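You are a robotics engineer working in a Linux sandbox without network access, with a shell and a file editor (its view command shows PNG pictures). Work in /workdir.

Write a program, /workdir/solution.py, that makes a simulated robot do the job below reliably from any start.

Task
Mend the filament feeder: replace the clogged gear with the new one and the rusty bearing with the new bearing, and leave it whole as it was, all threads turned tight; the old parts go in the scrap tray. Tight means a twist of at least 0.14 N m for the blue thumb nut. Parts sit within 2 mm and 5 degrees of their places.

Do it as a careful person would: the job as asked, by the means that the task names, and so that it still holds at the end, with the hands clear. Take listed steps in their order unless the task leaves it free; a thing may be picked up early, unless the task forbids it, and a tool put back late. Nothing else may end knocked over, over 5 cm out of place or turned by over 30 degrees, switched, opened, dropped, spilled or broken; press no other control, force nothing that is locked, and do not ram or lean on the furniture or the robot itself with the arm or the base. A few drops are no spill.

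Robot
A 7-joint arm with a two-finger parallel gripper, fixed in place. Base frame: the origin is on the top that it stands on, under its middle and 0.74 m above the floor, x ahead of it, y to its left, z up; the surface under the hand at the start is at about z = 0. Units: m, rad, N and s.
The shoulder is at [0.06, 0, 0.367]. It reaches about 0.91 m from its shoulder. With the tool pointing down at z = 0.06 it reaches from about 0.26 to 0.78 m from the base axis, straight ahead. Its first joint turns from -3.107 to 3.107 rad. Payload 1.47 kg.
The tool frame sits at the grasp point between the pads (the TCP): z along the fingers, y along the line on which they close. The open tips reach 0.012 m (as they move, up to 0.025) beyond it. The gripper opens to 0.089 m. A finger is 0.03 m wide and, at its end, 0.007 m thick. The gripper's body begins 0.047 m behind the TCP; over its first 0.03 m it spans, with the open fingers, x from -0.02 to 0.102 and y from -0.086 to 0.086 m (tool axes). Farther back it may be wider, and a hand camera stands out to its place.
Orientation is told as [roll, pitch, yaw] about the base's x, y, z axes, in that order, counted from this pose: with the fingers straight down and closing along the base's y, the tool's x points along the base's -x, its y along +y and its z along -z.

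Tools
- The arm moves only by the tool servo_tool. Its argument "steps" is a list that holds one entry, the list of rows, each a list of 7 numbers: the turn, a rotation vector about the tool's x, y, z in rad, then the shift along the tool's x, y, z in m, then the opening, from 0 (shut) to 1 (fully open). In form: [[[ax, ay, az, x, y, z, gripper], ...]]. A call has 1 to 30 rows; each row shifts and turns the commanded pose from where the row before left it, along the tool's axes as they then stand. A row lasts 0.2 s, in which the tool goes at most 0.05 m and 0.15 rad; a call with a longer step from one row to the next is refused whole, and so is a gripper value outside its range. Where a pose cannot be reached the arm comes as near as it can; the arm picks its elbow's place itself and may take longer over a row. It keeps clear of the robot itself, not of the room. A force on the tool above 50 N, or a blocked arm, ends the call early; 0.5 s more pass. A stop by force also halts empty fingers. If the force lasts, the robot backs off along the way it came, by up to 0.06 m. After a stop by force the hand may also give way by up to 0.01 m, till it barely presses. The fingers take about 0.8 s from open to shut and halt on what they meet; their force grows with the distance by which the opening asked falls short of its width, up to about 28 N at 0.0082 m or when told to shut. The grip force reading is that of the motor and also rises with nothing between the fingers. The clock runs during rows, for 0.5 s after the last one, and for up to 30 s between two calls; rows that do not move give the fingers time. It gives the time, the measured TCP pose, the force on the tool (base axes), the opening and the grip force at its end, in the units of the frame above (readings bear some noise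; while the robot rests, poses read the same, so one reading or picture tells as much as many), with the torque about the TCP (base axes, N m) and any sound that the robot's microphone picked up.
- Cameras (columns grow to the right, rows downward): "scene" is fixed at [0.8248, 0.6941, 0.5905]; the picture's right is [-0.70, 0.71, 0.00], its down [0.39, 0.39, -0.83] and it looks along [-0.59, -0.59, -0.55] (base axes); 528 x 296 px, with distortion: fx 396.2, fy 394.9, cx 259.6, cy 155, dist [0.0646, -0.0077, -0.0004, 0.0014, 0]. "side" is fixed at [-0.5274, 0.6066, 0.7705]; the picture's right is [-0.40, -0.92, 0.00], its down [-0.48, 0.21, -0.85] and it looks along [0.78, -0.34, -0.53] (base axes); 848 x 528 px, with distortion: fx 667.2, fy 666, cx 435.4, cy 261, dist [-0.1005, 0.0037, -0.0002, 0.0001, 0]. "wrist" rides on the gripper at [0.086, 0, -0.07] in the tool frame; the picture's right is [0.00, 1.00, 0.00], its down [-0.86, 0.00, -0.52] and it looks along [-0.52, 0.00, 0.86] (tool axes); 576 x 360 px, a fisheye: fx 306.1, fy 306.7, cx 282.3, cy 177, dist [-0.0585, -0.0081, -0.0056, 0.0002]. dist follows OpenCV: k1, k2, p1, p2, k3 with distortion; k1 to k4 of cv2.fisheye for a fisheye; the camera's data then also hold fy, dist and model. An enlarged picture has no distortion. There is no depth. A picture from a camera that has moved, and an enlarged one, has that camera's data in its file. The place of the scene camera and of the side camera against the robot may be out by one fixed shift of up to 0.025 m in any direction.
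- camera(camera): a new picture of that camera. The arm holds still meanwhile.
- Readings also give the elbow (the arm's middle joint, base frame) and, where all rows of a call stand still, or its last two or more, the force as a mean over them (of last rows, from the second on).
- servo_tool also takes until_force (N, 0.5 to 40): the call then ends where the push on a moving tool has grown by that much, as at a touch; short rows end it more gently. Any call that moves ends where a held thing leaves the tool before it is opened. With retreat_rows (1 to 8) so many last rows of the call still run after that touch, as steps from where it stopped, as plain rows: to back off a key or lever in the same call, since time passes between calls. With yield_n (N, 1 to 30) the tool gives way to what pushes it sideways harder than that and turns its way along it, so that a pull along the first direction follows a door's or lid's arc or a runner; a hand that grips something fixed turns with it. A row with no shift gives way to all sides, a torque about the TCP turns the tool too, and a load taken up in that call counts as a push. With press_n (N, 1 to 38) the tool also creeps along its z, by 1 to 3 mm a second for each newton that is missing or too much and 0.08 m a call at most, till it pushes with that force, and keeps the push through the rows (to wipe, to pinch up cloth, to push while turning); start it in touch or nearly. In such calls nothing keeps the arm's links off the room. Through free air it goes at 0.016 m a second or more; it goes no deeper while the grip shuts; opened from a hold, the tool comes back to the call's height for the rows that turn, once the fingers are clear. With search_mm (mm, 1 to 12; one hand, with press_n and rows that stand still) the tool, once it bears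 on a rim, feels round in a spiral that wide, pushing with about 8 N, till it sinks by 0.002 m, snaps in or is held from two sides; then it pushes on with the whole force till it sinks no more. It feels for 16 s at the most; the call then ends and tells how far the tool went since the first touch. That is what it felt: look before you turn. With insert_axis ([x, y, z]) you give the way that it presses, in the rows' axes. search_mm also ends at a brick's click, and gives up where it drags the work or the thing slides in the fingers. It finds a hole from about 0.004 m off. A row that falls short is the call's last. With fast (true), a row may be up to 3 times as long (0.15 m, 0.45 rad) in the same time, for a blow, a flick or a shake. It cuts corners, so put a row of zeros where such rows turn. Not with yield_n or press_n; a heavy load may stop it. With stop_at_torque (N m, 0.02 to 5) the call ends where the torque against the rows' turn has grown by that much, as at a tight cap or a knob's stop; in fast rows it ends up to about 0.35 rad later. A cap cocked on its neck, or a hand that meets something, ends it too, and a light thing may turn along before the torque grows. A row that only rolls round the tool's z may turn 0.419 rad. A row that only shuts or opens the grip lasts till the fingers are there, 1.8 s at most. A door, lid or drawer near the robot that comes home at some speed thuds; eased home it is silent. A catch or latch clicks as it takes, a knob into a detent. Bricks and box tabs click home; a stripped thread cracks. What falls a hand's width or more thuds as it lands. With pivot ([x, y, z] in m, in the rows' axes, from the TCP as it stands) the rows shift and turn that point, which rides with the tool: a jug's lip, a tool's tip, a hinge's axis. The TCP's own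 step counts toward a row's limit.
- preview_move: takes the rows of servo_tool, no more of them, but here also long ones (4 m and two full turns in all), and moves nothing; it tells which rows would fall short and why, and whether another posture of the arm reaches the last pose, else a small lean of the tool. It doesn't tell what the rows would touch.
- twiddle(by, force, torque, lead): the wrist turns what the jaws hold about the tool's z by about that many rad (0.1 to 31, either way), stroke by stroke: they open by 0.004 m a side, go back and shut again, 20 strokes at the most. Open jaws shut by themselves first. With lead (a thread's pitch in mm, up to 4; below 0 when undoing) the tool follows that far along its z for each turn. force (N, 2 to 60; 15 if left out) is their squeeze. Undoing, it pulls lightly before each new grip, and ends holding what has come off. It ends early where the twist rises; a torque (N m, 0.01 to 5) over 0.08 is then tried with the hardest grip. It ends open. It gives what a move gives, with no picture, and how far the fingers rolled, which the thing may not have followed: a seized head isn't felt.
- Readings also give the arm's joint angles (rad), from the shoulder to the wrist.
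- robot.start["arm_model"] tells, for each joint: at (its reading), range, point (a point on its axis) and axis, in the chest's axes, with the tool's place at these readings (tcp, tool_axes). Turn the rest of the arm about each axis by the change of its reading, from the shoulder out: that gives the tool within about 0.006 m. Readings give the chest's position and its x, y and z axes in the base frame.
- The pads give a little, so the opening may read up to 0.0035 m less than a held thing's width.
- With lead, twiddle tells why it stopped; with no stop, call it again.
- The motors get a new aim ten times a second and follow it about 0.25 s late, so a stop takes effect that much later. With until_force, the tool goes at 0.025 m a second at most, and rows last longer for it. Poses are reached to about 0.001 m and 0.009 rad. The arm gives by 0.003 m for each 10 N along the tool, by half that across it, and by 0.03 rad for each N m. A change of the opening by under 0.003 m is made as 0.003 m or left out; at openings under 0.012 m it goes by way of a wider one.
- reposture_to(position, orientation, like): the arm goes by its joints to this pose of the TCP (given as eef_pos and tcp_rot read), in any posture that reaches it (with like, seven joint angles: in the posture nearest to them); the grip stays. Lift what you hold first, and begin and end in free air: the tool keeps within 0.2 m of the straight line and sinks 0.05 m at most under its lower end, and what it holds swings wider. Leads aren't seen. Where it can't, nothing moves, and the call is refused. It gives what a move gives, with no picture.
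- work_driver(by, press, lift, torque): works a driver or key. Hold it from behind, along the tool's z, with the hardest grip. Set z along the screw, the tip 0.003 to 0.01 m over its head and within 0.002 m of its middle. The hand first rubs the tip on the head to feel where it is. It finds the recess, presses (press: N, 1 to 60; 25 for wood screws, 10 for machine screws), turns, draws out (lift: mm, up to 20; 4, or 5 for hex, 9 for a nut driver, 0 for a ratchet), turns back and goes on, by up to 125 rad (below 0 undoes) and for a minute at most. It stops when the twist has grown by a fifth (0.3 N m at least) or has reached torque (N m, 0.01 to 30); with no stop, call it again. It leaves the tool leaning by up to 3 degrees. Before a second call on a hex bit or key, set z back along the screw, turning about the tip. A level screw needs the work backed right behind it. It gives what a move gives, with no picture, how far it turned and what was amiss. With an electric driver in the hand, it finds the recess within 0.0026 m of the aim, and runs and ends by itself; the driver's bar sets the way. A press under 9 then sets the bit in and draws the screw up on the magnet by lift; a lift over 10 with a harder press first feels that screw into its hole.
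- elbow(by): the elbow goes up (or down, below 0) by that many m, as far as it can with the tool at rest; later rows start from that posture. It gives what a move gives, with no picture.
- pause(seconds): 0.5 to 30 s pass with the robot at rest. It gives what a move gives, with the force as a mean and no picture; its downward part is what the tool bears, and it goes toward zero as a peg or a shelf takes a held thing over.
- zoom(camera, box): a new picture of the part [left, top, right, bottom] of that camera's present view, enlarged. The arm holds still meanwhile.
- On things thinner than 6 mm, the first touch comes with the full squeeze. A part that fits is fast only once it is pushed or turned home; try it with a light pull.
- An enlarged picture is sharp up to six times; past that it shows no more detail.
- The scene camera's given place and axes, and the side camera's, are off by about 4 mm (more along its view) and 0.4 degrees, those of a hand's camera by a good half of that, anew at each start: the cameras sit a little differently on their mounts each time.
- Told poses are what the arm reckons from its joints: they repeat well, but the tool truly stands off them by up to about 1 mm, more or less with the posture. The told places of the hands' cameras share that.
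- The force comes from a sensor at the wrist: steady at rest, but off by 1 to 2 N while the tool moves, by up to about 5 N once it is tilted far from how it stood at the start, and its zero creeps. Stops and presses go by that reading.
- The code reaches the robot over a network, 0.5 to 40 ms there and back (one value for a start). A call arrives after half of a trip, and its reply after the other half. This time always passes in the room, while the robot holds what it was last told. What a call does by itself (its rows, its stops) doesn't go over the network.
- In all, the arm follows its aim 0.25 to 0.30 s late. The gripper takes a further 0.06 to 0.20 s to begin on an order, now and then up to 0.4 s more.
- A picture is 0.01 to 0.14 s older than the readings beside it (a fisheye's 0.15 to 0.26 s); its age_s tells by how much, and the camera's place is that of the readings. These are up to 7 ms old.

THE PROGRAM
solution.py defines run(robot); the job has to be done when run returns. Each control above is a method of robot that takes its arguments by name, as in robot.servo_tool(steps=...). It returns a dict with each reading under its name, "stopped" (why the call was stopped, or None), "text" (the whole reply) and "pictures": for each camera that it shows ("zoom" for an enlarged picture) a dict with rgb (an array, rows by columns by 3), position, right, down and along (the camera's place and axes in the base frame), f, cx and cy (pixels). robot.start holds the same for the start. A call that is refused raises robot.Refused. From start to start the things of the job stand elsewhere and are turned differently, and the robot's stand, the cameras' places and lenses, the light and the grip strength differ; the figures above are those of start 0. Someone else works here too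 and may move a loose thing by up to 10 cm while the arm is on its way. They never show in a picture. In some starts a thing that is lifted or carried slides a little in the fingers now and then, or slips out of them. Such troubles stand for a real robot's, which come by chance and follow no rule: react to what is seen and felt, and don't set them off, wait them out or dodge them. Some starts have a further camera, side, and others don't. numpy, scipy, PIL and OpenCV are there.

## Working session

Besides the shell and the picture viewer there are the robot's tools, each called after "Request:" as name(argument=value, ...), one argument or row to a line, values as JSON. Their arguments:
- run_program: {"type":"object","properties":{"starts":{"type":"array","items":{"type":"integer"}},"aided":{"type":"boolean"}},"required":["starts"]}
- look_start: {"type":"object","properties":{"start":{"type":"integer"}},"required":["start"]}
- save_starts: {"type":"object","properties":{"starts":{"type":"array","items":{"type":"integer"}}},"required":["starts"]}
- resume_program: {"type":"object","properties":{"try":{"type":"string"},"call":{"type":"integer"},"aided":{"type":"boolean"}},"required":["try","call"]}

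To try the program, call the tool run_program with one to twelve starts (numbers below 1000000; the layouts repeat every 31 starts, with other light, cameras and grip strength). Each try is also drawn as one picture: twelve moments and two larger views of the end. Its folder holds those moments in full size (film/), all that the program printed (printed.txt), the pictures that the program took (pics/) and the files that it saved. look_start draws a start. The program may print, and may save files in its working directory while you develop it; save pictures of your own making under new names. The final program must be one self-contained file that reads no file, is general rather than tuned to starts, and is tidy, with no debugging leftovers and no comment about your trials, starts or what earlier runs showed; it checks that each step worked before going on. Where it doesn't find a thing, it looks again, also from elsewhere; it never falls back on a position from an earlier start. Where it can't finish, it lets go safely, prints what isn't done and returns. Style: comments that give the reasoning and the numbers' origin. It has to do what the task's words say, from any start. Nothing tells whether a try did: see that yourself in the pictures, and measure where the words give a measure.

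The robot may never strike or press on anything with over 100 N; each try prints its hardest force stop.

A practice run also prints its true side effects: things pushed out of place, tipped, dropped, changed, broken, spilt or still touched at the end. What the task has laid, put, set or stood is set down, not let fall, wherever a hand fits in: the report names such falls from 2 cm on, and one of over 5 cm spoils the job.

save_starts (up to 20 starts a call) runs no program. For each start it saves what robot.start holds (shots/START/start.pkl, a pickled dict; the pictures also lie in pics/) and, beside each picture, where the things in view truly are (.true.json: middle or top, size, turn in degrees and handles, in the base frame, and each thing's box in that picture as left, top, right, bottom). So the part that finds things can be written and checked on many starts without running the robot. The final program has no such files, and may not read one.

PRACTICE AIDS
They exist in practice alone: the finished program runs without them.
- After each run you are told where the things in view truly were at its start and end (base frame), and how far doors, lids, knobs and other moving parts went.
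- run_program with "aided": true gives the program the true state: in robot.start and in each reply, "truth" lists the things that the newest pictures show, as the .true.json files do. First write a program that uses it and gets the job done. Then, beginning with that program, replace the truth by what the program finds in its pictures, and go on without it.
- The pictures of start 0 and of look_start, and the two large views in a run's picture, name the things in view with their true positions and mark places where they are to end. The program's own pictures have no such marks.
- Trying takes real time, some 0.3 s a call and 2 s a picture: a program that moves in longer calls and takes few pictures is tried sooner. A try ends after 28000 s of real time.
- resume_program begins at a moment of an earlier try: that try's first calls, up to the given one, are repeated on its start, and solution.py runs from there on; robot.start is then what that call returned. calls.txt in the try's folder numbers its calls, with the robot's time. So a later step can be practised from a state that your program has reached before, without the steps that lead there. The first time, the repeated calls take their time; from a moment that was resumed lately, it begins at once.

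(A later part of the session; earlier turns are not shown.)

Request:
run_program(
  starts=[1,2,3,8,10,13,14,15,19,22,26,29],
  aided=true,
)

```text
start 1: the program ran to its end; ended at 306 s after 237 calls; force stops 1, the hardest at 81 N; side effects: feeder gear is still touched; picture: runs/018_start1/film.png
truly, at the start (base frame, m): new gear middle [0.305, -0.211, 0.008], turned -60.0 degrees; new bearing middle [0.464, -0.107, 0.006], turned 148.0 degrees; feeder cover middle [0.392, -0.145, 0.072], turned 135.0 degrees; blue thumb nut middle [0.424, -0.177, 0.082], turned 135.0 degrees; blue thumb nut middle [0.361, -0.113, 0.082], turned 135.0 degrees; red hand knob middle [0.392, -0.145, 0.085], turned 135.0 degrees; feeder scrap top [0.271, -0.083, 0.004], turned -97.0 degrees; filter grille middle [0.124, 0.279, 0.025], turned 138.0 degrees
truly, at the end (base frame, m): new gear middle [0.392, -0.145, 0.082], turned -66.0 degrees; new bearing middle [0.464, -0.107, 0.006], turned 148.0 degrees; feeder cover middle [0.449, -0.018, 0.005], turned 135.0 degrees; blue thumb nut middle [0.456, -0.251, 0.007], turned -108.0 degrees; blue thumb nut middle [0.363, -0.018, 0.007], turned -106.0 degrees; red hand knob middle [0.513, -0.138, 0.007], turned 135.0 degrees; clogged gear middle [0.29, -0.107, 0.012], turned 157.0 degrees; rusty bearing middle [0.308, -0.062, 0.015], turned 169.0 degrees; feeder scrap top [0.271, -0.083, 0.004], turned -97.0 degrees; scrap tray middle [0.271, -0.083, 0.014], turned -97.0 degrees; spares block middle [0.562, -0.258, 0.006], turned 135.0 degrees; leaflet middle [0.201, -0.391, 0.133], turned 136.0 degrees
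.3,-0.5,-0.3] M=[0.07,0.04,0.0] o=0.0295 
grip t=195.6 p=[0.36,-0.1132,0.1102] F=[0.4,-0.8,0.6] M=[0.11,0.06,0.02] o=0.0221 
turn t=198.1 p=[0.3606,-0.1129,0.1109] F=[-0.2,-0.1,-0.2] M=[0.01,-0.03,-0.01] o=0.0221 
goto t=199.2 p=[0.3606,-0.1129,0.1109] F=[0.0,-0.3,-0.3] M=[0.04,0.01,0.02] o=0.0221 STOP:stopped in row 3: the force on the tool changed by
grip t=200.8 p=[0.3605,-0.1129,0.1108] F=[-0.2,-0.2,-0.1] M=[0.04,-0.05,0.0] o=0.03 
grip t=205.2 p=[0.3603,-0.1134,0.1083] F=[-0.1,-0.3,-0.1] M=[0.02,0.0,0.0] o=0.0221 
turn t=207.8 p=[0.3605,-0.113,0.1097] F=[0.3,-0.3,0.2] M=[0.04,0.03,-0.01] o=0.0221 
strokes 10
goto t=222.6 p=[0.3637,-0.0193,0.0264] F=[0.3,0.0,0.1] M=[0.02,0.0,0.0] o=0.0221 STOP:stopped in row 15: the force on the tool changed b
grip t=225.6 p=[0.3635,-0.0176,0.0264] F=[0.0,-0.3,0.2] M=[0.04,0.0,-0.01] o=0.034 
grip t=230.7 p=[0.3922,-0.145,0.0911] F=[0.2,-0.2,0.2] M=[0.01,0.0,-0.01] o=0.036 
goto t=241.1 p=[0.4487,-0.0184,0.0244] F=[-0.4,-0.7,0.5] M=[0.07,-0.06,0.0] o=0.036 STOP:stopped in row 15: the force on the tool changed b
grip t=243.3 p=[0.4487,-0.0184,0.0243] F=[-0.4,-0.4,0.4] M=[0.06,-0.07,0.0] o=0.0473 
grip t=250.3 p=[0.3777,-0.1305,0.0774] F=[0.1,0.2,0.4] M=[0.01,-0.04,-0.04] o=0.0221 
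goto t=257.3 p=[0.3033,-0.0744,0.0531] F=[0.4,-0.6,-0.2] M=[0.1,0.05,0.01] o=0.0221 stops so far=1,the hardest at 81 N STOP:stopped in row 3: the force on the tool passed its
goto t=258.0 p=[0.3035,-0.0742,0.053] F=[-0.1,-0.1,0.6] M=[0.07,-0.01,0.01] o=0.0221 stops so far=1,the hardest at 81 N STOP:stopped in row 1: the force on the tool changed by
grip t=259.9 p=[0.3035,-0.0742,0.053] F=[-0.5,-0.5,0.1] M=[0.07,-0.07,0.0] o=0.034 stops so far=1,the hardest at 81 N 
grip t=267.3 p=[0.3937,-0.1455,0.0763] F=[-2.7,-3.1,0.2] M=[0.0,0.02,0.0] o=0.0139 stops so far=1,the hardest at 81 N 
goto t=277.9 p=[0.2902,-0.1077,0.0313] F=[0.0,-0.4,0.1] M=[0.05,-0.03,0.0] o=0.0139 stops so far=1,the hardest at 81 N STOP:stopped in row 16: the force on the tool changed b
grip t=280.1 p=[0.2902,-0.1077,0.0313] F=[-0.3,-0.2,0.0] M=[0.03,-0.05,0.0] o=0.026 stops so far=1,the hardest at 81 N 
grip t=292.7 p=[0.3077,-0.2106,0.0268] F=[-0.3,0.0,-0.2] M=[0.01,-0.04,0.0] o=0.0139 stops so far=1,the hardest at 81 N 
low t=305.6 p=[0.3937,-0.1462,0.1007] F=[1.1,-1.7,-0.5] M=[0.07,-0.03,-0.01] o=0.0139 stops so far=1,the hardest at 81 N STOP:stopped in row 12: the force on the tool changed b
LOWER new gear 25.1

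start 2: the program ran to its end; ended at 620 s after 477 calls; force stops 1, the hardest at 50 N; side effects: none; picture: runs/018_start2/film.png
truly, at the start (base frame, m): new gear middle [0.216, -0.242, 0.008], turned -104.0 degrees; new bearing middle [0.38, -0.166, 0.006], turned -81.0 degrees; feeder cover middle [0.27, -0.125, 0.072], turned 0.0 degrees; blue thumb nut middle [0.225, -0.125, 0.082], turned 0.0 degrees; blue thumb nut middle [0.315, -0.125, 0.082], turned 0.0 degrees; red hand knob middle [0.27, -0.125, 0.085], turned 0.0 degrees; rusty bearing middle [0.29, -0.125, 0.057], turned 0.0 degrees; feeder scrap top [0.5, -0.095, 0.004], turned 0.0 degrees
truly, at the end (base frame, m): new gear middle [0.27, -0.125, 0.057], turned -57.0 degrees; new bearing middle [0.29, -0.125, 0.057], turned -45.0 degrees; feeder cover middle [0.271, -0.125, 0.072], turned 0.0 degrees; blue thumb nut middle [0.225, -0.125, 0.083], turned -131.0 degrees; blue thumb nut middle [0.315, -0.125, 0.086], turned -91.0 degrees; red hand knob middle [0.27, -0.125, 0.085], turned -16.0 degrees; clogged gear middle [0.497, -0.109, 0.012], turned -9.0 degrees; rusty bearing middle [0.505, -0.072, 0.01], turned -12.0 degrees; feeder scrap top [0.5, -0.092, 0.004], turned 0.0 degrees; spares block middle [0.07, -0.165, 0.006], turned 0.0 degrees; scrap tray middle [0.5, -0.092, 0.014], turned 0.0 degrees; leaflet middle [0.365, 0.192, 0.133], turned -7.0 degrees
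50 N 
turn t=571.9 p=[0.3153,-0.1251,0.1018] F=[-0.1,0.1,0.5] M=[-0.02,-0.02,0.02] o=0.0221 stops so far=1,the hardest at 50 N 
turn t=572.6 p=[0.3153,-0.1251,0.1018] F=[-0.3,0.2,0.5] M=[-0.04,-0.05,0.01] o=0.0221 stops so far=1,the hardest at 50 N 
turn t=573.4 p=[0.3152,-0.1251,0.1018] F=[-0.2,0.1,0.3] M=[-0.02,-0.03,0.02] o=0.0221 stops so far=1,the hardest at 50 N 
turn t=574.2 p=[0.3152,-0.1251,0.1018] F=[-0.1,-0.1,0.4] M=[0.0,-0.03,0.01] o=0.0221 stops so far=1,the hardest at 50 N 
turn t=574.9 p=[0.3152,-0.1251,0.1018] F=[-0.1,-0.2,0.5] M=[0.02,-0.02,0.01] o=0.0221 stops so far=1,the hardest at 50 N 
turn t=575.7 p=[0.3152,-0.1251,0.1018] F=[-0.3,-0.3,0.2] M=[0.03,-0.04,0.02] o=0.0221 stops so far=1,the hardest at 50 N 
turn t=576.5 p=[0.3152,-0.1251,0.1017] F=[-0.4,-0.1,0.5] M=[-0.01,-0.06,0.02] o=0.0221 stops so far=1,the hardest at 50 N 
turn t=577.2 p=[0.3152,-0.1251,0.1017] F=[-0.1,-0.1,0.5] M=[0.0,-0.02,0.02] o=0.0221 stops so far=1,the hardest at 50 N 
turn t=578.0 p=[0.3152,-0.1251,0.1017] F=[-0.2,-0.3,0.4] M=[0.04,-0.03,0.01] o=0.0221 stops so far=1,the hardest at 50 N 
turn t=579.6 p=[0.3152,-0.1251,0.1017] F=[0.8,-0.6,0.3] M=[0.0,-0.04,0.02] o=0.0221 stops so far=1,the hardest at 50 N 
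turn t=580.3 p=[0.3152,-0.1251,0.1017] F=[0.6,-0.7,0.5] M=[0.02,-0.06,0.02] o=0.0221 stops so far=1,the hardest at 50 N 
turn t=581.1 p=[0.3152,-0.1251,0.1017] F=[0.5,-0.7,0.3] M=[0.02,-0.07,0.01] o=0.0221 stops so far=1,the hardest at 50 N 
turn t=581.9 p=[0.3152,-0.1251,0.1017] F=[0.6,-0.6,0.3] M=[0.01,-0.03,0.02] o=0.0221 stops so far=1,the hardest at 50 N 
grip t=583.6 p=[0.315,-0.125,0.1023] F=[-0.4,-0.3,0.4] M=[0.04,-0.06,0.0] o=0.0336 stops so far=1,the hardest at 50 N 
grip t=594.5 p=[0.3909,-0.1049,0.0263] F=[0.0,0.0,0.8] M=[-0.01,0.01,0.0] o=0.028 stops so far=1,the hardest at 50 N 
low t=607.3 p=[0.2703,-0.1252,0.1056] F=[-0.5,0.6,2.8] M=[0.0,0.05,0.0] o=0.028 stops so far=1,the hardest at 50 N STOP:stopped in row 10: the force on the tool changed b
LOWER red hand knob 0.9
grip t=609.1 p=[0.2702,-0.1252,0.1055] F=[0.0,0.0,0.4] M=[-0.01,0.0,0.0] o=0.0397 stops so far=1,the hardest at 50 N 
grip t=611.0 p=[0.2704,-0.1249,0.13] F=[-0.5,0.2,0.4] M=[-0.04,-0.07,0.0] o=0.0109 stops so far=1,the hardest at 50 N 
push t=616.4 p=[0.2702,-0.126,0.117] F=[-0.2,1.2,3.4] M=[0.03,-0.1,0.01] o=0.0064 heard=snap stops so far=1,the hardest at 50 N STOP:stopped in row 24: the force on the tool changed b

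start 3: the program ran to its end; ended at 314 s after 237 calls; force stops 0; side effects: feeder gear is still touched; picture: runs/018_start3/film.png
truly, at the start (base frame, m): new gear middle [0.208, -0.185, 0.008], turned -11.0 degrees; new bearing middle [0.278, -0.249, 0.006], turned 63.0 degrees; feeder cover middle [0.32, -0.175, 0.072], turned 0.0 degrees; blue thumb nut middle [0.275, -0.175, 0.082], turned 0.0 degrees; blue thumb nut middle [0.365, -0.175, 0.082], turned 0.0 degrees; red hand knob middle [0.32, -0.175, 0.085], turned 0.0 degrees; rusty bearing middle [0.34, -0.175, 0.057], turned 0.0 degrees; feeder scrap top [0.55, -0.145, 0.004], turned 0.0 degrees; leaflet middle [0.428, 0.102, 0.133], turned -14.0 degrees; scrap tray middle [0.55, -0.145, 0.014], turned 0.0 degrees; pleated filter middle [0.79, -0.2, 0.025], turned 2.0 degrees
truly, at the end (base frame, m): new gear middle [0.32, -0.175, 0.094], turned -20.0 degrees; new bearing middle [0.278, -0.249, 0.006], turned 63.0 degrees; feeder cover middle [0.35, -0.305, 0.005], turned 0.0 degrees; blue thumb nut middle [0.219, -0.255, 0.007], turned 117.0 degrees; blue thumb nut middle [0.42, -0.255, 0.007], turned 116.0 degrees; red hand knob middle [0.441, -0.175, 0.007], turned 0.0 degrees; clogged gear middle [0.546, -0.161, 0.012], turned -16.0 degrees; rusty bearing middle [0.556, -0.125, 0.01], turned -17.0 degrees; feeder scrap top [0.55, -0.143, 0.004], turned 0.0 degrees; spares block middle [0.12, -0.215, 0.006], turned 0.0 degrees; scrap tray middle [0.55, -0.143, 0.014], turned 0.0 degrees; leaflet middle [0.428, 0.102, 0.133], turned -14.0 degrees
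5,0.1079] F=[-0.4,0.5,-0.2] M=[0.09,0.03,-0.02] o=0.0221 
turn t=186.9 p=[0.365,-0.1742,0.1085] F=[-0.4,3.1,0.1] M=[0.03,-0.17,-0.02] o=0.0221 
grip t=188.1 p=[0.3655,-0.1753,0.1096] F=[0.0,-0.1,0.1] M=[0.01,-0.01,0.0] o=0.03 
grip t=192.6 p=[0.3652,-0.1748,0.1093] F=[-0.4,1.0,0.0] M=[0.01,0.01,-0.03] o=0.0221 
turn t=195.1 p=[0.3651,-0.1746,0.11] F=[-0.4,1.6,0.1] M=[0.03,-0.08,-0.01] o=0.0221 
grip t=196.3 p=[0.365,-0.1757,0.1106] F=[0.0,0.0,0.2] M=[0.0,-0.01,0.0] o=0.0295 
grip t=200.7 p=[0.3646,-0.1751,0.11] F=[-0.6,1.6,0.4] M=[0.0,0.04,-0.01] o=0.0221 
turn t=203.3 p=[0.3648,-0.1742,0.1107] F=[0.3,2.3,-0.7] M=[0.03,-0.05,0.0] o=0.0221 
goto t=204.7 p=[0.3649,-0.1742,0.1108] F=[-0.9,1.2,0.0] M=[0.03,-0.03,0.01] o=0.0221 STOP:stopped in row 4: the force on the tool changed by
grip t=205.6 p=[0.3653,-0.1753,0.1107] F=[-0.1,0.1,0.0] M=[-0.02,-0.01,-0.01] o=0.03 
grip t=210.1 p=[0.3652,-0.1749,0.1083] F=[0.4,-0.6,0.3] M=[0.05,0.03,-0.03] o=0.0221 
turn t=212.6 p=[0.3655,-0.1748,0.109] F=[0.3,0.0,-0.2] M=[0.01,0.03,-0.01] o=0.0221 
strokes 10
goto t=226.6 p=[0.4206,-0.2548,0.0266] F=[0.1,-0.1,0.2] M=[0.0,0.01,0.0] o=0.0221 STOP:stopped in row 15: the force on the tool changed b
grip t=228.8 p=[0.4205,-0.2547,0.0265] F=[-0.2,0.0,-0.2] M=[0.0,-0.04,0.0] o=0.034 
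grip t=233.8 p=[0.3201,-0.1752,0.0908] F=[-0.3,-0.1,1.3] M=[0.01,-0.07,-0.01] o=0.036 
goto t=244.1 p=[0.35,-0.305,0.0246] F=[-0.1,0.0,0.0] M=[0.0,0.0,-0.01] o=0.036 STOP:stopped in row 15: the force on the tool changed b
grip t=246.0 p=[0.35,-0.305,0.0246] F=[0.1,0.1,0.0] M=[-0.03,0.01,0.0] o=0.0473 
grip t=253.2 p=[0.34,-0.1748,0.0779] F=[-0.6,1.0,-0.1] M=[0.0,-0.04,0.02] o=0.0221 
goto t=264.2 p=[0.5556,-0.1277,0.0316] F=[0.1,0.3,0.3] M=[-0.05,0.0,0.0] o=0.0221 STOP:stopped in row 15: the force on the tool changed b
grip t=266.4 p=[0.5556,-0.1278,0.0316] F=[-0.1,-0.2,0.3] M=[-0.03,0.0,0.01] o=0.034 
grip t=273.9 p=[0.3196,-0.1751,0.0767] F=[-0.7,0.5,0.6] M=[0.0,0.01,-0.01] o=0.0139 
goto t=285.2 p=[0.545,-0.1609,0.0317] F=[0.1,0.2,0.4] M=[-0.04,0.0,0.0] o=0.0139 STOP:stopped in row 16: the force on the tool changed b
grip t=287.4 p=[0.545,-0.1609,0.0316] F=[0.1,0.1,-0.1] M=[-0.02,0.01,0.0] o=0.026 
grip t=302.2 p=[0.2081,-0.1856,0.0267] F=[-0.1,-0.3,-0.1] M=[0.02,-0.03,0.0] o=0.0139 
low t=314.4 p=[0.3201,-0.175,0.1129] F=[-0.3,0.0,0.1] M=[0.01,-0.06,0.0] o=0.0139 STOP:stopped in row 4: the force on the tool changed by
LOWER new gear 37.4

start 8: the program ran to its end; ended at 283 s after 218 calls; force stops 0; side effects: none; picture: runs/018_start8/film.png
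truly, at the start (base frame, m): new gear middle [0.368, -0.183, 0.008], turned -159.0 degrees; new bearing middle [0.285, -0.258, 0.006], turned 89.0 degrees; feeder cover middle [0.27, -0.125, 0.072], turned 0.0 degrees; blue thumb nut middle [0.225, -0.125, 0.082], turned 0.0 degrees; blue thumb nut middle [0.315, -0.125, 0.082], turned 0.0 degrees; red hand knob middle [0.27, -0.125, 0.085], turned 0.0 degrees; rusty bearing middle [0.29, -0.125, 0.057], turned 0.0 degrees; feeder scrap top [0.5, -0.095, 0.004], turned 0.0 degrees; scrap tray middle [0.5, -0.095, 0.014], turned 0.0 degrees; pleated filter middle [0.74, -0.15, 0.025], turned 2.0 degrees; filter grille middle [0.76, -0.235, 0.025], turned 3.0 degrees; carbon cartridge middle [0.825, -0.24, 0.025], turned 5.0 degrees; filter fan middle [0.82, -0.12, 0.025], turned -2.0 degrees; leaflet middle [0.37, 0.16, 0.133], turned 0.0 degrees
truly, at the end (base frame, m): new gear middle [0.368, -0.183, 0.008], turned -159.0 degrees; new bearing middle [0.285, -0.258, 0.006], turned 89.0 degrees; feeder cover middle [0.19, -0.245, 0.005], turned 0.0 degrees; blue thumb nut middle [0.389, -0.125, 0.007], turned 1.0 degrees; blue thumb nut middle [0.369, -0.245, 0.007], turned -119.0 degrees; red hand knob middle [0.319, -0.216, 0.007], turned 0.0 degrees; clogged gear middle [0.27, -0.125, 0.057], turned 0.0 degrees; rusty bearing middle [0.328, -0.064, 0.011], turned -166.0 degrees; feeder scrap top [0.5, -0.095, 0.004], turned 0.0 degrees; scrap tray middle [0.5, -0.095, 0.014], turned 0.0 degrees; spares block middle [0.07, -0.165, 0.006], turned 0.0 degrees; leaflet middle [0.37, 0.16, 0.133], turned 0.0 degrees
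,0.0] o=0.03 
grip t=177.3 p=[0.3146,-0.125,0.1062] F=[-0.7,-0.1,-0.4] M=[0.04,-0.1,-0.01] o=0.0221 
turn t=179.8 p=[0.3151,-0.1241,0.107] F=[0.8,3.6,0.1] M=[0.16,-0.25,0.0] o=0.0221 
grip t=181.7 p=[0.3151,-0.1241,0.107] F=[-1.2,-0.2,-0.3] M=[0.03,-0.18,0.0] o=0.0297 
grip t=186.1 p=[0.3146,-0.1251,0.1072] F=[-1.1,-0.7,0.3] M=[0.07,-0.13,0.01] o=0.0221 
turn t=188.6 p=[0.3149,-0.1241,0.1081] F=[2.2,2.9,-0.7] M=[0.1,-0.32,-0.01] o=0.0221 
grip t=190.0 p=[0.3149,-0.1241,0.108] F=[-0.8,-0.2,-0.5] M=[0.04,-0.12,0.01] o=0.03 
grip t=194.3 p=[0.3145,-0.1253,0.1083] F=[-1.3,0.0,0.0] M=[0.1,-0.17,-0.02] o=0.0221 
turn t=196.9 p=[0.3151,-0.1239,0.109] F=[2.3,3.7,-0.3] M=[0.16,-0.11,-0.02] o=0.0221 
grip t=198.6 p=[0.315,-0.1238,0.1089] F=[-0.9,-0.3,-0.4] M=[0.04,-0.13,0.0] o=0.03 
grip t=203.0 p=[0.3146,-0.1251,0.1093] F=[-0.7,-0.7,-0.6] M=[0.04,-0.1,-0.01] o=0.0221 
turn t=205.6 p=[0.3149,-0.1242,0.11] F=[1.3,3.3,-0.4] M=[0.17,-0.29,-0.02] o=0.0221 
grip t=207.4 p=[0.3149,-0.1242,0.11] F=[-0.6,-0.2,-0.4] M=[0.03,-0.08,0.0] o=0.0297 
grip t=211.8 p=[0.3149,-0.125,0.1105] F=[-0.8,0.3,0.1] M=[0.04,-0.09,0.0] o=0.0221 
turn t=214.3 p=[0.3146,-0.1247,0.1114] F=[0.7,0.9,0.0] M=[0.06,-0.14,0.0] o=0.0221 
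strokes 9
goto t=228.9 p=[0.3693,-0.245,0.0292] F=[-1.1,-0.4,0.0] M=[0.08,-0.16,0.0] o=0.0221 STOP:stopped in row 16: the force on the tool changed b
grip t=231.0 p=[0.3692,-0.245,0.0291] F=[-1.1,-0.5,-0.5] M=[0.08,-0.17,0.0] o=0.0339 
grip t=236.1 p=[0.2698,-0.1248,0.091] F=[-0.9,-0.3,-0.6] M=[0.05,-0.14,0.0] o=0.0361 
goto t=246.2 p=[0.1898,-0.2451,0.0246] F=[-1.8,-0.5,-0.3] M=[0.09,-0.23,0.0] o=0.0361 STOP:stopped in row 14: the force on the tool changed b
grip t=248.4 p=[0.1898,-0.2451,0.0245] F=[-1.5,-0.4,-0.4] M=[0.06,-0.23,0.0] o=0.0473 
grip t=255.3 p=[0.2894,-0.1246,0.0782] F=[-2.3,0.1,1.7] M=[-0.01,-0.15,-0.03] o=0.0221 
goto t=257.3 p=[0.289,-0.1249,0.1219] F=[-1.0,-0.3,-0.2] M=[0.06,-0.16,0.0] o=0.0 STOP:stopped in row 3: the held thing left the tool; th
grip t=267.5 p=[0.2887,-0.1247,0.0796] F=[-0.5,2.1,-0.1] M=[0.1,-0.09,0.02] o=0.0224 
goto t=269.5 p=[0.2881,-0.1244,0.1247] F=[-1.5,-0.5,-0.5] M=[0.09,-0.2,0.0] o=0.0 STOP:stopped in row 3: the held thing left the tool; th
grip t=279.8 p=[0.2881,-0.1245,0.0832] F=[-0.4,2.0,-0.7] M=[0.05,-0.18,0.01] o=0.0224 
goto t=281.8 p=[0.2874,-0.1251,0.1295] F=[-0.8,-0.4,-0.2] M=[0.07,-0.11,-0.01] o=0.0 STOP:stopped in row 4: the held thing left the tool; th

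start 10: the program ran to its end; ended at 285 s after 213 calls; force stops 0; side effects: none; picture: runs/018_start10/film.png
truly, at the start (base frame, m): new gear middle [0.548, 0.391, 0.008], turned 138.0 degrees; new bearing middle [0.47, 0.402, 0.006], turned 140.0 degrees; feeder cover middle [0.43, 0.275, 0.072], turned 180.0 degrees; blue thumb nut middle [0.475, 0.275, 0.082], turned 180.0 degrees; blue thumb nut middle [0.385, 0.275, 0.082], turned 180.0 degrees; red hand knob middle [0.43, 0.275, 0.085], turned 180.0 degrees; rusty bearing middle [0.41, 0.275, 0.057], turned 180.0 degrees; feeder scrap top [0.2, 0.245, 0.004], turned 180.0 degrees; scrap tray middle [0.2, 0.245, 0.014], turned 180.0 degrees; spares block middle [0.63, 0.315, 0.006], turned 180.0 degrees; leaflet middle [0.383, 0.004, 0.133], turned -167.0 degrees
truly, at the end (base frame, m): new gear middle [0.548, 0.391, 0.008], turned 138.0 degrees; new bearing middle [0.47, 0.402, 0.006], turned 140.0 degrees; feeder cover middle [0.38, 0.405, 0.005], turned -180.0 degrees; blue thumb nut middle [0.549, 0.244, 0.007], turned -68.0 degrees; blue thumb nut middle [0.319, 0.345, 0.007], turned -72.0 degrees; red hand knob middle [0.31, 0.275, 0.007], turned -180.0 degrees; clogged gear middle [0.43, 0.275, 0.057], turned 180.0 degrees; rusty bearing middle [0.41, 0.275, 0.059], turned -176.0 degrees; feeder scrap top [0.2, 0.245, 0.004], turned 180.0 degrees; spares block middle [0.63, 0.315, 0.006], turned 180.0 degrees; scrap tray middle [0.2, 0.245, 0.014], turned 180.0 degrees; leaflet middle [0.383, 0.004, 0.133], turned -167.0 degrees
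-0.02,-0.01] o=0.0221 
turn t=184.1 p=[0.385,0.2751,0.1087] F=[1.1,0.5,-0.6] M=[-0.05,-0.04,0.01] o=0.0221 
grip t=185.6 p=[0.3851,0.2748,0.109] F=[0.2,0.0,-0.2] M=[0.0,0.03,0.01] o=0.0297 
grip t=190.1 p=[0.3851,0.2745,0.1089] F=[-0.7,-0.4,-0.2] M=[0.01,-0.02,0.0] o=0.0221 
turn t=193.4 p=[0.3846,0.2752,0.1095] F=[-3.1,2.1,-2.4] M=[0.01,-0.03,-0.01] o=0.0221 
grip t=195.6 p=[0.3834,0.2755,0.1084] F=[-0.2,0.1,-0.3] M=[-0.02,-0.03,0.01] o=0.03 
grip t=200.2 p=[0.3849,0.2748,0.1102] F=[0.3,0.0,0.1] M=[-0.01,0.02,-0.01] o=0.0221 
turn t=202.8 p=[0.3848,0.2749,0.1106] F=[0.3,0.1,-1.5] M=[0.02,-0.01,-0.02] o=0.0221 
goto t=204.0 p=[0.3848,0.2749,0.1106] F=[-0.6,-0.5,-0.1] M=[-0.01,0.0,0.01] o=0.0221 STOP:stopped in row 3: the force on the tool changed by
grip t=205.2 p=[0.3849,0.2749,0.1106] F=[-0.1,0.0,0.0] M=[0.01,-0.02,0.0] o=0.0297 
grip t=209.8 p=[0.3852,0.2746,0.109] F=[1.3,0.4,-0.2] M=[-0.03,-0.01,-0.01] o=0.0221 
turn t=212.3 p=[0.3849,0.2748,0.1093] F=[0.3,-0.1,0.0] M=[0.0,0.06,0.01] o=0.0221 
strokes 10
goto t=226.4 p=[0.3194,0.3455,0.0261] F=[0.1,0.0,0.2] M=[0.01,-0.01,0.01] o=0.0215 STOP:stopped in row 14: the force on the tool changed b
grip t=228.4 p=[0.3193,0.3455,0.026] F=[-0.2,0.0,0.0] M=[0.0,-0.02,0.0] o=0.0337 
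grip t=233.9 p=[0.4298,0.2748,0.0906] F=[0.1,0.2,0.3] M=[-0.02,0.01,-0.01] o=0.036 
goto t=243.8 p=[0.3801,0.4053,0.0248] F=[0.3,0.2,-0.1] M=[0.01,0.02,0.01] o=0.036 STOP:stopped in row 12: the force on the tool changed b
grip t=245.7 p=[0.38,0.4052,0.0248] F=[-0.3,-0.1,0.2] M=[0.01,-0.04,0.0] o=0.0472 
grip t=252.8 p=[0.409,0.2752,0.0769] F=[-0.2,0.2,-0.1] M=[0.02,-0.01,0.0] o=0.0221 
goto t=254.9 p=[0.4094,0.2743,0.1275] F=[0.0,0.0,-0.5] M=[0.01,0.01,0.0] o=0.0 STOP:stopped in row 4: the held thing left the tool; th
goto t=263.6 p=[0.4101,0.2753,0.1127] F=[-0.5,-0.5,1.2] M=[-0.01,-0.01,0.01] o=0.0353 STOP:stopped in row 2: the force on the tool changed by
grip t=265.3 p=[0.4097,0.2742,0.1123] F=[-0.1,-0.2,-0.3] M=[0.02,-0.01,0.0] o=0.0 
goto t=273.4 p=[0.4131,0.2755,0.1115] F=[-0.8,-0.1,1.9] M=[-0.02,-0.01,0.0] o=0.0356 STOP:stopped in row 3: the force on the tool changed by
grip t=275.1 p=[0.4129,0.2753,0.1112] F=[0.1,0.0,0.2] M=[-0.01,0.02,0.0] o=0.0 
goto t=283.2 p=[0.4169,0.2742,0.1101] F=[-0.4,-1.2,2.6] M=[-0.01,-0.01,-0.03] o=0.037 STOP:stopped in row 3: the force on the tool changed by
grip t=285.0 p=[0.4169,0.274,0.1096] F=[-0.3,0.1,-0.2] M=[-0.01,-0.05,0.0] o=0.0

start 13: the program ran to its end; ended at 664 s after 508 calls; force stops 0; side effects: none; picture: runs/018_start13/film.png
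truly, at the start (base frame, m): new gear middle [0.526, 0.319, 0.008], turned 180.0 degrees; new bearing middle [0.452, 0.433, 0.006], turned 175.0 degrees; feeder cover middle [0.43, 0.275, 0.072], turned -180.0 degrees; blue thumb nut middle [0.475, 0.275, 0.082], turned -180.0 degrees; blue thumb nut middle [0.385, 0.275, 0.082], turned -180.0 degrees; red hand knob middle [0.43, 0.275, 0.085], turned -180.0 degrees; feeder scrap top [0.2, 0.245, 0.004], turned -180.0 degrees; leaflet middle [0.483, 0.004, 0.133], turned -165.0 degrees; scrap tray middle [0.2, 0.245, 0.014], turned -180.0 degrees; spares block middle [0.63, 0.315, 0.006], turned -180.0 degrees
truly, at the end (base frame, m): new gear middle [0.43, 0.275, 0.057], turned 140.0 degrees; new bearing middle [0.41, 0.275, 0.057], turned 127.0 degrees; feeder cover middle [0.429, 0.275, 0.072], turned -180.0 degrees; blue thumb nut middle [0.475, 0.275, 0.083], turned -14.0 degrees; blue thumb nut middle [0.385, 0.275, 0.083], turned -26.0 degrees; red hand knob middle [0.43, 0.275, 0.085], turned 90.0 degrees; clogged gear middle [0.216, 0.236, 0.012], turned -120.0 degrees; rusty bearing middle [0.184, 0.256, 0.01], turned -117.0 degrees; feeder scrap top [0.2, 0.245, 0.004], turned -180.0 degrees; spares block middle [0.63, 0.315, 0.006], turned -180.0 degrees; leaflet middle [0.483, 0.004, 0.133], turned -165.0 degrees; scrap tray middle [0.2, 0.245, 0.014], turned -180.0 degrees
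2751,0.1014] F=[0.4,4.1,6.1] M=[-0.16,0.0,-0.1] o=0.0221 
grip t=602.4 p=[0.3846,0.275,0.1012] F=[1.0,0.5,0.6] M=[-0.07,0.16,-0.02] o=0.03 
grip t=607.1 p=[0.3842,0.2758,0.1015] F=[0.3,1.7,3.8] M=[-0.07,0.19,-0.03] o=0.0221 
turn t=608.2 p=[0.3845,0.276,0.1016] F=[1.0,0.2,1.8] M=[0.0,0.04,-0.03] o=0.0221 STOP:stopped in row 4: the torque grew by the amount as
grip t=609.4 p=[0.3844,0.2759,0.1014] F=[1.0,0.5,0.6] M=[-0.07,0.15,-0.01] o=0.0296 
grip t=614.0 p=[0.3845,0.2751,0.1021] F=[-0.4,2.4,0.8] M=[-0.07,0.15,-0.01] o=0.0221 
turn t=614.7 p=[0.3845,0.2751,0.1021] F=[-0.7,2.8,0.6] M=[-0.1,0.12,0.0] o=0.0221 
turn t=615.6 p=[0.3845,0.2751,0.1021] F=[-0.7,2.7,0.7] M=[-0.09,0.15,0.0] o=0.0221 
turn t=616.3 p=[0.3845,0.2751,0.1021] F=[-1.1,2.9,0.7] M=[-0.08,0.14,0.01] o=0.0221 
turn t=617.1 p=[0.3845,0.2751,0.1021] F=[-1.2,3.2,0.6] M=[-0.09,0.15,0.0] o=0.0221 
turn t=617.9 p=[0.3845,0.2751,0.1021] F=[-1.3,2.9,0.9] M=[-0.1,0.13,0.0] o=0.0221 
turn t=618.6 p=[0.3845,0.2751,0.1021] F=[-0.9,2.6,0.6] M=[-0.08,0.16,0.0] o=0.0221 
turn t=619.4 p=[0.3845,0.2751,0.1021] F=[-1.3,2.9,0.3] M=[-0.09,0.11,0.0] o=0.0221 
turn t=620.1 p=[0.3845,0.2751,0.1021] F=[-1.5,2.9,0.5] M=[-0.07,0.11,0.01] o=0.0221 
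turn t=620.9 p=[0.3845,0.2751,0.102] F=[-1.3,2.8,0.5] M=[-0.1,0.12,0.01] o=0.0221 
turn t=621.6 p=[0.3845,0.2751,0.102] F=[-1.2,2.8,0.5] M=[-0.11,0.14,0.0] o=0.0221 
turn t=622.4 p=[0.3845,0.2751,0.102] F=[-1.3,3.0,0.3] M=[-0.1,0.17,-0.01] o=0.0221 
turn t=623.1 p=[0.3845,0.2752,0.102] F=[-0.6,3.7,0.7] M=[-0.09,0.15,0.01] o=0.0221 
turn t=623.9 p=[0.3845,0.2752,0.102] F=[-1.1,2.9,0.5] M=[-0.1,0.17,0.0] o=0.0221 
turn t=624.6 p=[0.3846,0.2752,0.102] F=[-1.3,2.9,0.6] M=[-0.11,0.16,0.0] o=0.0221 
turn t=625.4 p=[0.3846,0.2752,0.102] F=[-1.3,3.0,0.5] M=[-0.1,0.16,0.01] o=0.0221 
grip t=626.3 p=[0.3854,0.2746,0.102] F=[0.9,0.8,0.6] M=[-0.12,0.14,-0.02] o=0.0336 
grip t=637.0 p=[0.4403,0.3646,0.0268] F=[1.3,0.7,0.7] M=[-0.08,0.16,-0.02] o=0.0279 
low t=651.3 p=[0.4292,0.2753,0.1061] F=[0.9,0.1,1.3] M=[-0.07,0.17,-0.02] o=0.0279 STOP:stopped in row 10: the force on the tool changed b
LOWER red hand knob 1.3
grip t=652.2 p=[0.4292,0.2754,0.106] F=[1.0,0.5,0.4] M=[-0.07,0.15,-0.01] o=0.0399 
grip t=654.3 p=[0.4297,0.2748,0.1294] F=[1.0,0.3,0.4] M=[-0.04,0.15,-0.02] o=0.0111 
push t=660.8 p=[0.4304,0.2763,0.1165] F=[0.8,0.3,2.7] M=[-0.02,0.03,-0.02] o=0.0067 heard=snap STOP:stopped in row 30: the force on the tool changed b

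start 14: the program ran to its end; ended at 644 s after 485 calls; force stops 1, the hardest at 50 N; side effects: feeder wheel is still touched; picture: runs/018_start14/film.png
truly, at the start (base frame, m): new gear middle [0.2, -0.584, 0.008], turned 117.0 degrees; new bearing middle [0.385, -0.351, 0.006], turned 174.0 degrees; feeder cover middle [0.225, -0.43, 0.072], turned 90.0 degrees; blue thumb nut middle [0.225, -0.475, 0.082], turned 90.0 degrees; blue thumb nut middle [0.225, -0.385, 0.082], turned 90.0 degrees; red hand knob middle [0.225, -0.43, 0.085], turned 90.0 degrees; feeder scrap top [0.195, -0.2, 0.004], turned 90.0 degrees; scrap tray middle [0.195, -0.2, 0.014], turned 90.0 degrees; leaflet middle [-0.038, -0.487, 0.133], turned 107.0 degrees
truly, at the end (base frame, m): new gear middle [0.225, -0.43, 0.057], turned 102.0 degrees; new bearing middle [0.225, -0.411, 0.059], turned 131.0 degrees; feeder cover middle [0.224, -0.431, 0.072], turned 90.0 degrees; blue thumb nut middle [0.225, -0.475, 0.083], turned -2.0 degrees; blue thumb nut middle [0.225, -0.385, 0.083], turned 179.0 degrees; red hand knob middle [0.225, -0.431, 0.093], turned -12.0 degrees; clogged gear middle [0.192, -0.226, 0.012], turned 124.0 degrees; rusty bearing middle [0.224, -0.205, 0.01], turned 131.0 degrees; feeder scrap top [0.195, -0.2, 0.004], turned 90.0 degrees; spares block middle [0.265, -0.63, 0.006], turned 90.0 degrees; scrap tray middle [0.195, -0.2, 0.014], turned 90.0 degrees; leaflet middle [-0.038, -0.487, 0.133], turned 107.0 degrees
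tops so far=1,the hardest at 50 N 
turn t=583.3 p=[0.2258,-0.3844,0.1019] F=[2.8,3.1,0.2] M=[-0.02,0.0,0.03] o=0.0221 stops so far=1,the hardest at 50 N 
grip t=584.5 p=[0.2244,-0.3847,0.1019] F=[0.5,-0.2,-0.2] M=[0.03,0.07,0.01] o=0.0299 stops so far=1,the hardest at 50 N 
grip t=589.0 p=[0.2249,-0.385,0.1026] F=[-0.3,0.5,1.1] M=[-0.01,0.02,-0.02] o=0.0221 stops so far=1,the hardest at 50 N 
turn t=592.0 p=[0.2254,-0.3846,0.1021] F=[2.4,2.2,2.6] M=[0.05,-0.01,0.0] o=0.0221 stops so far=1,the hardest at 50 N 
grip t=593.5 p=[0.2245,-0.3855,0.101] F=[0.4,-0.1,-0.2] M=[0.02,0.05,0.01] o=0.0299 stops so far=1,the hardest at 50 N 
grip t=598.0 p=[0.2245,-0.3851,0.101] F=[0.3,-0.5,-0.1] M=[0.08,0.13,0.02] o=0.0221 stops so far=1,the hardest at 50 N 
turn t=601.6 p=[0.2259,-0.3846,0.101] F=[1.7,4.2,3.8] M=[0.06,0.06,0.03] o=0.0221 stops so far=1,the hardest at 50 N 
grip t=603.5 p=[0.2259,-0.3845,0.101] F=[0.5,-0.3,-0.1] M=[0.05,0.08,0.02] o=0.0296 stops so far=1,the hardest at 50 N 
grip t=608.1 p=[0.2247,-0.3851,0.1012] F=[-0.5,0.3,3.5] M=[0.08,0.12,0.0] o=0.0221 stops so far=1,the hardest at 50 N 
turn t=610.4 p=[0.2247,-0.3842,0.101] F=[0.9,-1.7,0.0] M=[0.0,0.07,-0.06] o=0.0221 stops so far=1,the hardest at 50 N STOP:stopped in row 5: the torque grew by the amount as
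grip t=611.3 p=[0.2247,-0.3841,0.1009] F=[0.3,-0.3,0.0] M=[0.06,0.03,0.01] o=0.0299 stops so far=1,the hardest at 50 N 
grip t=615.4 p=[0.2252,-0.3847,0.103] F=[2.3,0.6,0.1] M=[-0.02,0.03,0.05] o=0.0221 stops so far=1,the hardest at 50 N 
turn t=616.2 p=[0.2252,-0.3846,0.103] F=[0.9,0.0,-0.1] M=[-0.08,0.11,0.11] o=0.0221 stops so far=1,the hardest at 50 N 
turn t=617.0 p=[0.2251,-0.3846,0.1029] F=[0.7,0.2,-0.1] M=[0.0,0.15,0.17] o=0.0221 stops so far=1,the hardest at 50 N 
turn t=617.7 p=[0.2251,-0.3846,0.1029] F=[0.2,0.5,1.2] M=[0.09,0.14,0.21] o=0.0221 stops so far=1,the hardest at 50 N 
turn t=618.5 p=[0.2252,-0.3846,0.1029] F=[0.5,-0.1,0.2] M=[0.03,0.07,0.27] o=0.0221 stops so far=1,the hardest at 50 N 
grip t=619.7 p=[0.2251,-0.3846,0.1029] F=[0.4,-0.1,0.0] M=[0.02,0.06,0.01] o=0.0337 stops so far=1,the hardest at 50 N 
grip t=630.6 p=[0.3147,-0.3605,0.0272] F=[0.5,-0.1,0.1] M=[0.02,0.06,0.01] o=0.0279 stops so far=1,the hardest at 50 N 
low t=644.2 p=[0.2252,-0.4295,0.1135] F=[0.6,0.2,0.8] M=[0.04,0.1,0.02] o=0.0279 stops so far=1,the hardest at 50 N STOP:stopped in row 6: the force on the tool changed by
LOWER red hand knob 8.2

start 15: the program ran to its end; ended at 290 s after 213 calls; force stops 0; side effects: feeder body is still touched; picture: runs/018_start15/film.png
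truly, at the start (base frame, m): new gear middle [0.297, -0.43, 0.008], turned -148.0 degrees; new bearing middle [0.357, -0.4, 0.006], turned -71.0 degrees; feeder cover middle [0.225, -0.43, 0.072], turned 90.0 degrees; blue thumb nut middle [0.225, -0.475, 0.082], turned 90.0 degrees; blue thumb nut middle [0.225, -0.385, 0.082], turned 90.0 degrees; red hand knob middle [0.225, -0.43, 0.085], turned 90.0 degrees; feeder scrap top [0.195, -0.2, 0.004], turned 90.0 degrees; leaflet middle [0.0, -0.502, 0.133], turned 87.0 degrees; scrap tray middle [0.195, -0.2, 0.014], turned 90.0 degrees
truly, at the end (base frame, m): new gear middle [0.297, -0.43, 0.008], turned -148.0 degrees; new bearing middle [0.357, -0.4, 0.006], turned -71.0 degrees; feeder cover middle [0.345, -0.509, 0.005], turned 90.0 degrees; blue thumb nut middle [0.225, -0.311, 0.007], turned -154.0 degrees; blue thumb nut middle [0.196, -0.551, 0.007], turned -154.0 degrees; red hand knob middle [0.316, -0.361, 0.007], turned 90.0 degrees; clogged gear middle [0.225, -0.43, 0.057], turned 90.0 degrees; rusty bearing middle [0.225, -0.41, 0.061], turned 94.0 degrees; feeder scrap top [0.195, -0.2, 0.004], turned 90.0 degrees; spares block middle [0.265, -0.63, 0.006], turned 90.0 degrees; leaflet middle [0.0, -0.502, 0.133], turned 87.0 degrees; scrap tray middle [0.195, -0.2, 0.014], turned 90.0 degrees
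85,0.11] F=[0.3,-0.8,0.1] M=[0.07,0.09,0.01] o=0.0221 
grip t=188.5 p=[0.2246,-0.385,0.1099] F=[-0.4,-0.3,0.2] M=[0.05,-0.06,-0.01] o=0.0301 
grip t=193.1 p=[0.225,-0.3848,0.1094] F=[-0.4,-1.2,0.3] M=[0.06,-0.08,0.01] o=0.0221 
turn t=195.7 p=[0.2248,-0.3852,0.1098] F=[-0.3,-0.1,0.4] M=[0.06,-0.01,-0.03] o=0.0221 
grip t=196.6 p=[0.2247,-0.3851,0.1098] F=[-0.2,-0.4,0.2] M=[0.06,-0.03,-0.01] o=0.0296 
grip t=201.3 p=[0.2247,-0.3849,0.1102] F=[-0.2,0.9,0.4] M=[0.04,-0.03,0.01] o=0.0221 
turn t=203.9 p=[0.2249,-0.3847,0.1112] F=[-0.5,-0.4,0.4] M=[0.09,-0.03,0.0] o=0.0221 
goto t=204.9 p=[0.2249,-0.3847,0.1112] F=[-0.5,-0.3,0.2] M=[0.07,-0.04,0.01] o=0.0221 STOP:stopped in row 3: the force on the tool changed by
grip t=205.9 p=[0.2249,-0.3847,0.1111] F=[-0.4,-0.4,0.1] M=[0.06,-0.06,-0.01] o=0.0301 
grip t=210.5 p=[0.2247,-0.3847,0.1085] F=[-0.1,0.4,0.1] M=[0.07,-0.03,-0.03] o=0.0221 
turn t=213.1 p=[0.2252,-0.3847,0.11] F=[-0.3,-0.7,0.3] M=[0.11,-0.04,-0.01] o=0.0221 
strokes 10
goto t=228.2 p=[0.1945,-0.5501,0.0265] F=[-0.5,-0.2,0.5] M=[0.07,-0.04,-0.01] o=0.0221 STOP:stopped in row 17: the force on the tool changed b
grip t=230.6 p=[0.1954,-0.5501,0.0264] F=[-0.5,-0.3,0.1] M=[0.05,-0.07,-0.01] o=0.0339 
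grip t=235.8 p=[0.2246,-0.43,0.091] F=[-0.1,-0.5,0.5] M=[0.07,-0.02,-0.01] o=0.036 
goto t=246.7 p=[0.3452,-0.5094,0.0242] F=[-0.4,-0.7,0.6] M=[0.11,-0.05,-0.01] o=0.036 STOP:stopped in row 15: the force on the tool changed b
grip t=248.9 p=[0.3452,-0.5094,0.0241] F=[-0.2,-0.7,0.2] M=[0.1,-0.02,-0.01] o=0.0472 
grip t=256.1 p=[0.2253,-0.4095,0.0778] F=[-0.5,-0.3,0.3] M=[0.07,-0.04,-0.02] o=0.0221 
goto t=258.1 p=[0.2244,-0.4101,0.1296] F=[-0.5,-0.5,0.1] M=[0.06,-0.06,-0.02] o=0.0 STOP:stopped in row 4: the held thing left the tool; th
goto t=267.0 p=[0.2249,-0.4107,0.1121] F=[0.8,0.3,2.2] M=[0.05,-0.08,0.01] o=0.0355 STOP:stopped in row 3: the force on the tool changed by
grip t=268.8 p=[0.2243,-0.4101,0.1112] F=[-0.4,-0.7,0.1] M=[0.11,-0.05,-0.01] o=0.0 
goto t=277.2 p=[0.2259,-0.413,0.1111] F=[-0.4,0.5,2.3] M=[0.04,-0.03,-0.01] o=0.036 STOP:stopped in row 3: the force on the tool changed by
grip t=278.8 p=[0.2259,-0.4131,0.1111] F=[-0.3,-0.7,0.3] M=[0.1,-0.03,-0.01] o=0.0 
goto t=287.9 p=[0.2267,-0.4141,0.1049] F=[-0.6,-1.4,0.4] M=[0.09,-0.04,0.0] o=0.036 STOP:stopped in row 4: the force on the tool changed by
grip t=290.1 p=[0.2265,-0.4287,0.1055] F=[5.4,-31.7,-9.7] M=[-0.39,-0.1,0.06] o=0.0051

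start 19: the program ran to its end; ended at 334 s after 271 calls; force stops 0; side effects: feeder idler old is still touched; feeder gear is still touched; picture: runs/018_start19/film.png
truly, at the start (base frame, m): new gear middle [0.064, -0.267, 0.008], turned 120.0 degrees; new bearing middle [0.247, -0.293, 0.006], turned 50.0 degrees; feeder cover middle [0.32, -0.175, 0.072], turned 0.0 degrees; blue thumb nut middle [0.275, -0.175, 0.082], turned 0.0 degrees; blue thumb nut middle [0.365, -0.175, 0.082], turned 0.0 degrees; red hand knob middle [0.32, -0.175, 0.085], turned 0.0 degrees; feeder scrap top [0.46, -0.144, 0.004], turned 123.0 degrees; spares block middle [0.12, -0.215, 0.006], turned 0.0 degrees
truly, at the end (base frame, m): new gear middle [0.32, -0.175, 0.073], turned -151.0 degrees; new bearing middle [0.247, -0.293, 0.006], turned 50.0 degrees; feeder cover middle [0.34, -0.304, 0.005], turned 0.0 degrees; blue thumb nut middle [0.19, -0.294, 0.007], turned 117.0 degrees; blue thumb nut middle [0.481, -0.255, 0.007], turned 117.0 degrees; red hand knob middle [0.42, -0.254, 0.007], turned 0.0 degrees; clogged gear middle [0.456, -0.16, 0.012], turned -22.0 degrees; rusty bearing middle [0.34, -0.175, 0.06], turned -8.0 degrees; feeder scrap top [0.46, -0.144, 0.004], turned 123.0 degrees; scrap tray middle [0.46, -0.144, 0.014], turned 123.0 degrees; spares block middle [0.12, -0.215, 0.006], turned 0.0 degrees; leaflet middle [0.376, 0.086, 0.133], turned -7.0 degrees
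rip t=197.0 p=[0.3653,-0.1754,0.1104] F=[0.0,-1.0,-0.4] M=[0.01,0.0,0.02] o=0.022 
turn t=199.5 p=[0.3653,-0.1754,0.1109] F=[0.7,-0.9,-1.1] M=[0.02,0.02,0.0] o=0.022 
goto t=200.8 p=[0.3654,-0.1753,0.1109] F=[0.1,-0.1,-0.4] M=[0.03,0.15,0.01] o=0.022 STOP:stopped in row 4: the force on the tool changed by
grip t=202.3 p=[0.3654,-0.1754,0.1109] F=[-0.1,-0.1,-0.6] M=[0.02,0.0,0.0] o=0.03 
grip t=206.7 p=[0.3655,-0.1752,0.1088] F=[0.7,-0.7,-0.5] M=[0.09,0.06,-0.02] o=0.022 
turn t=209.2 p=[0.3654,-0.1753,0.1097] F=[-0.2,-0.2,-0.7] M=[-0.03,0.0,0.0] o=0.022 
strokes 10
goto t=223.5 p=[0.4801,-0.255,0.0266] F=[-0.4,-0.1,-0.3] M=[0.05,-0.04,0.0] o=0.022 STOP:stopped in row 17: the force on the tool changed b
grip t=225.4 p=[0.4802,-0.2551,0.0266] F=[-0.4,-0.2,-1.0] M=[0.05,-0.05,0.0] o=0.034 
grip t=230.9 p=[0.3203,-0.1748,0.0911] F=[-0.6,-0.1,-0.8] M=[0.03,-0.08,0.0] o=0.036 
goto t=241.1 p=[0.3406,-0.3046,0.0245] F=[-0.5,0.0,-0.5] M=[-0.01,-0.06,0.01] o=0.036 STOP:stopped in row 15: the force on the tool changed b
grip t=243.1 p=[0.3406,-0.3046,0.0244] F=[-0.3,0.2,-0.8] M=[-0.01,-0.05,0.0] o=0.0473 
grip t=250.0 p=[0.3399,-0.1752,0.078] F=[-0.9,-2.4,-0.7] M=[-0.03,-0.04,-0.06] o=0.022 
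goto t=251.9 p=[0.3398,-0.1744,0.124] F=[-0.2,0.2,-0.8] M=[-0.01,-0.03,-0.01] o=0.0 STOP:stopped in row 3: the held thing left the tool; th
grip t=262.1 p=[0.3397,-0.1753,0.0793] F=[-1.0,-2.2,-0.4] M=[-0.01,-0.09,-0.02] o=0.022 
goto t=264.2 p=[0.3391,-0.1746,0.1245] F=[-0.4,0.2,-0.7] M=[-0.02,-0.06,0.0] o=0.0 STOP:stopped in row 3: the held thing left the tool; th
grip t=274.4 p=[0.3393,-0.1753,0.08] F=[-0.4,0.3,-0.5] M=[0.02,-0.07,-0.01] o=0.022 
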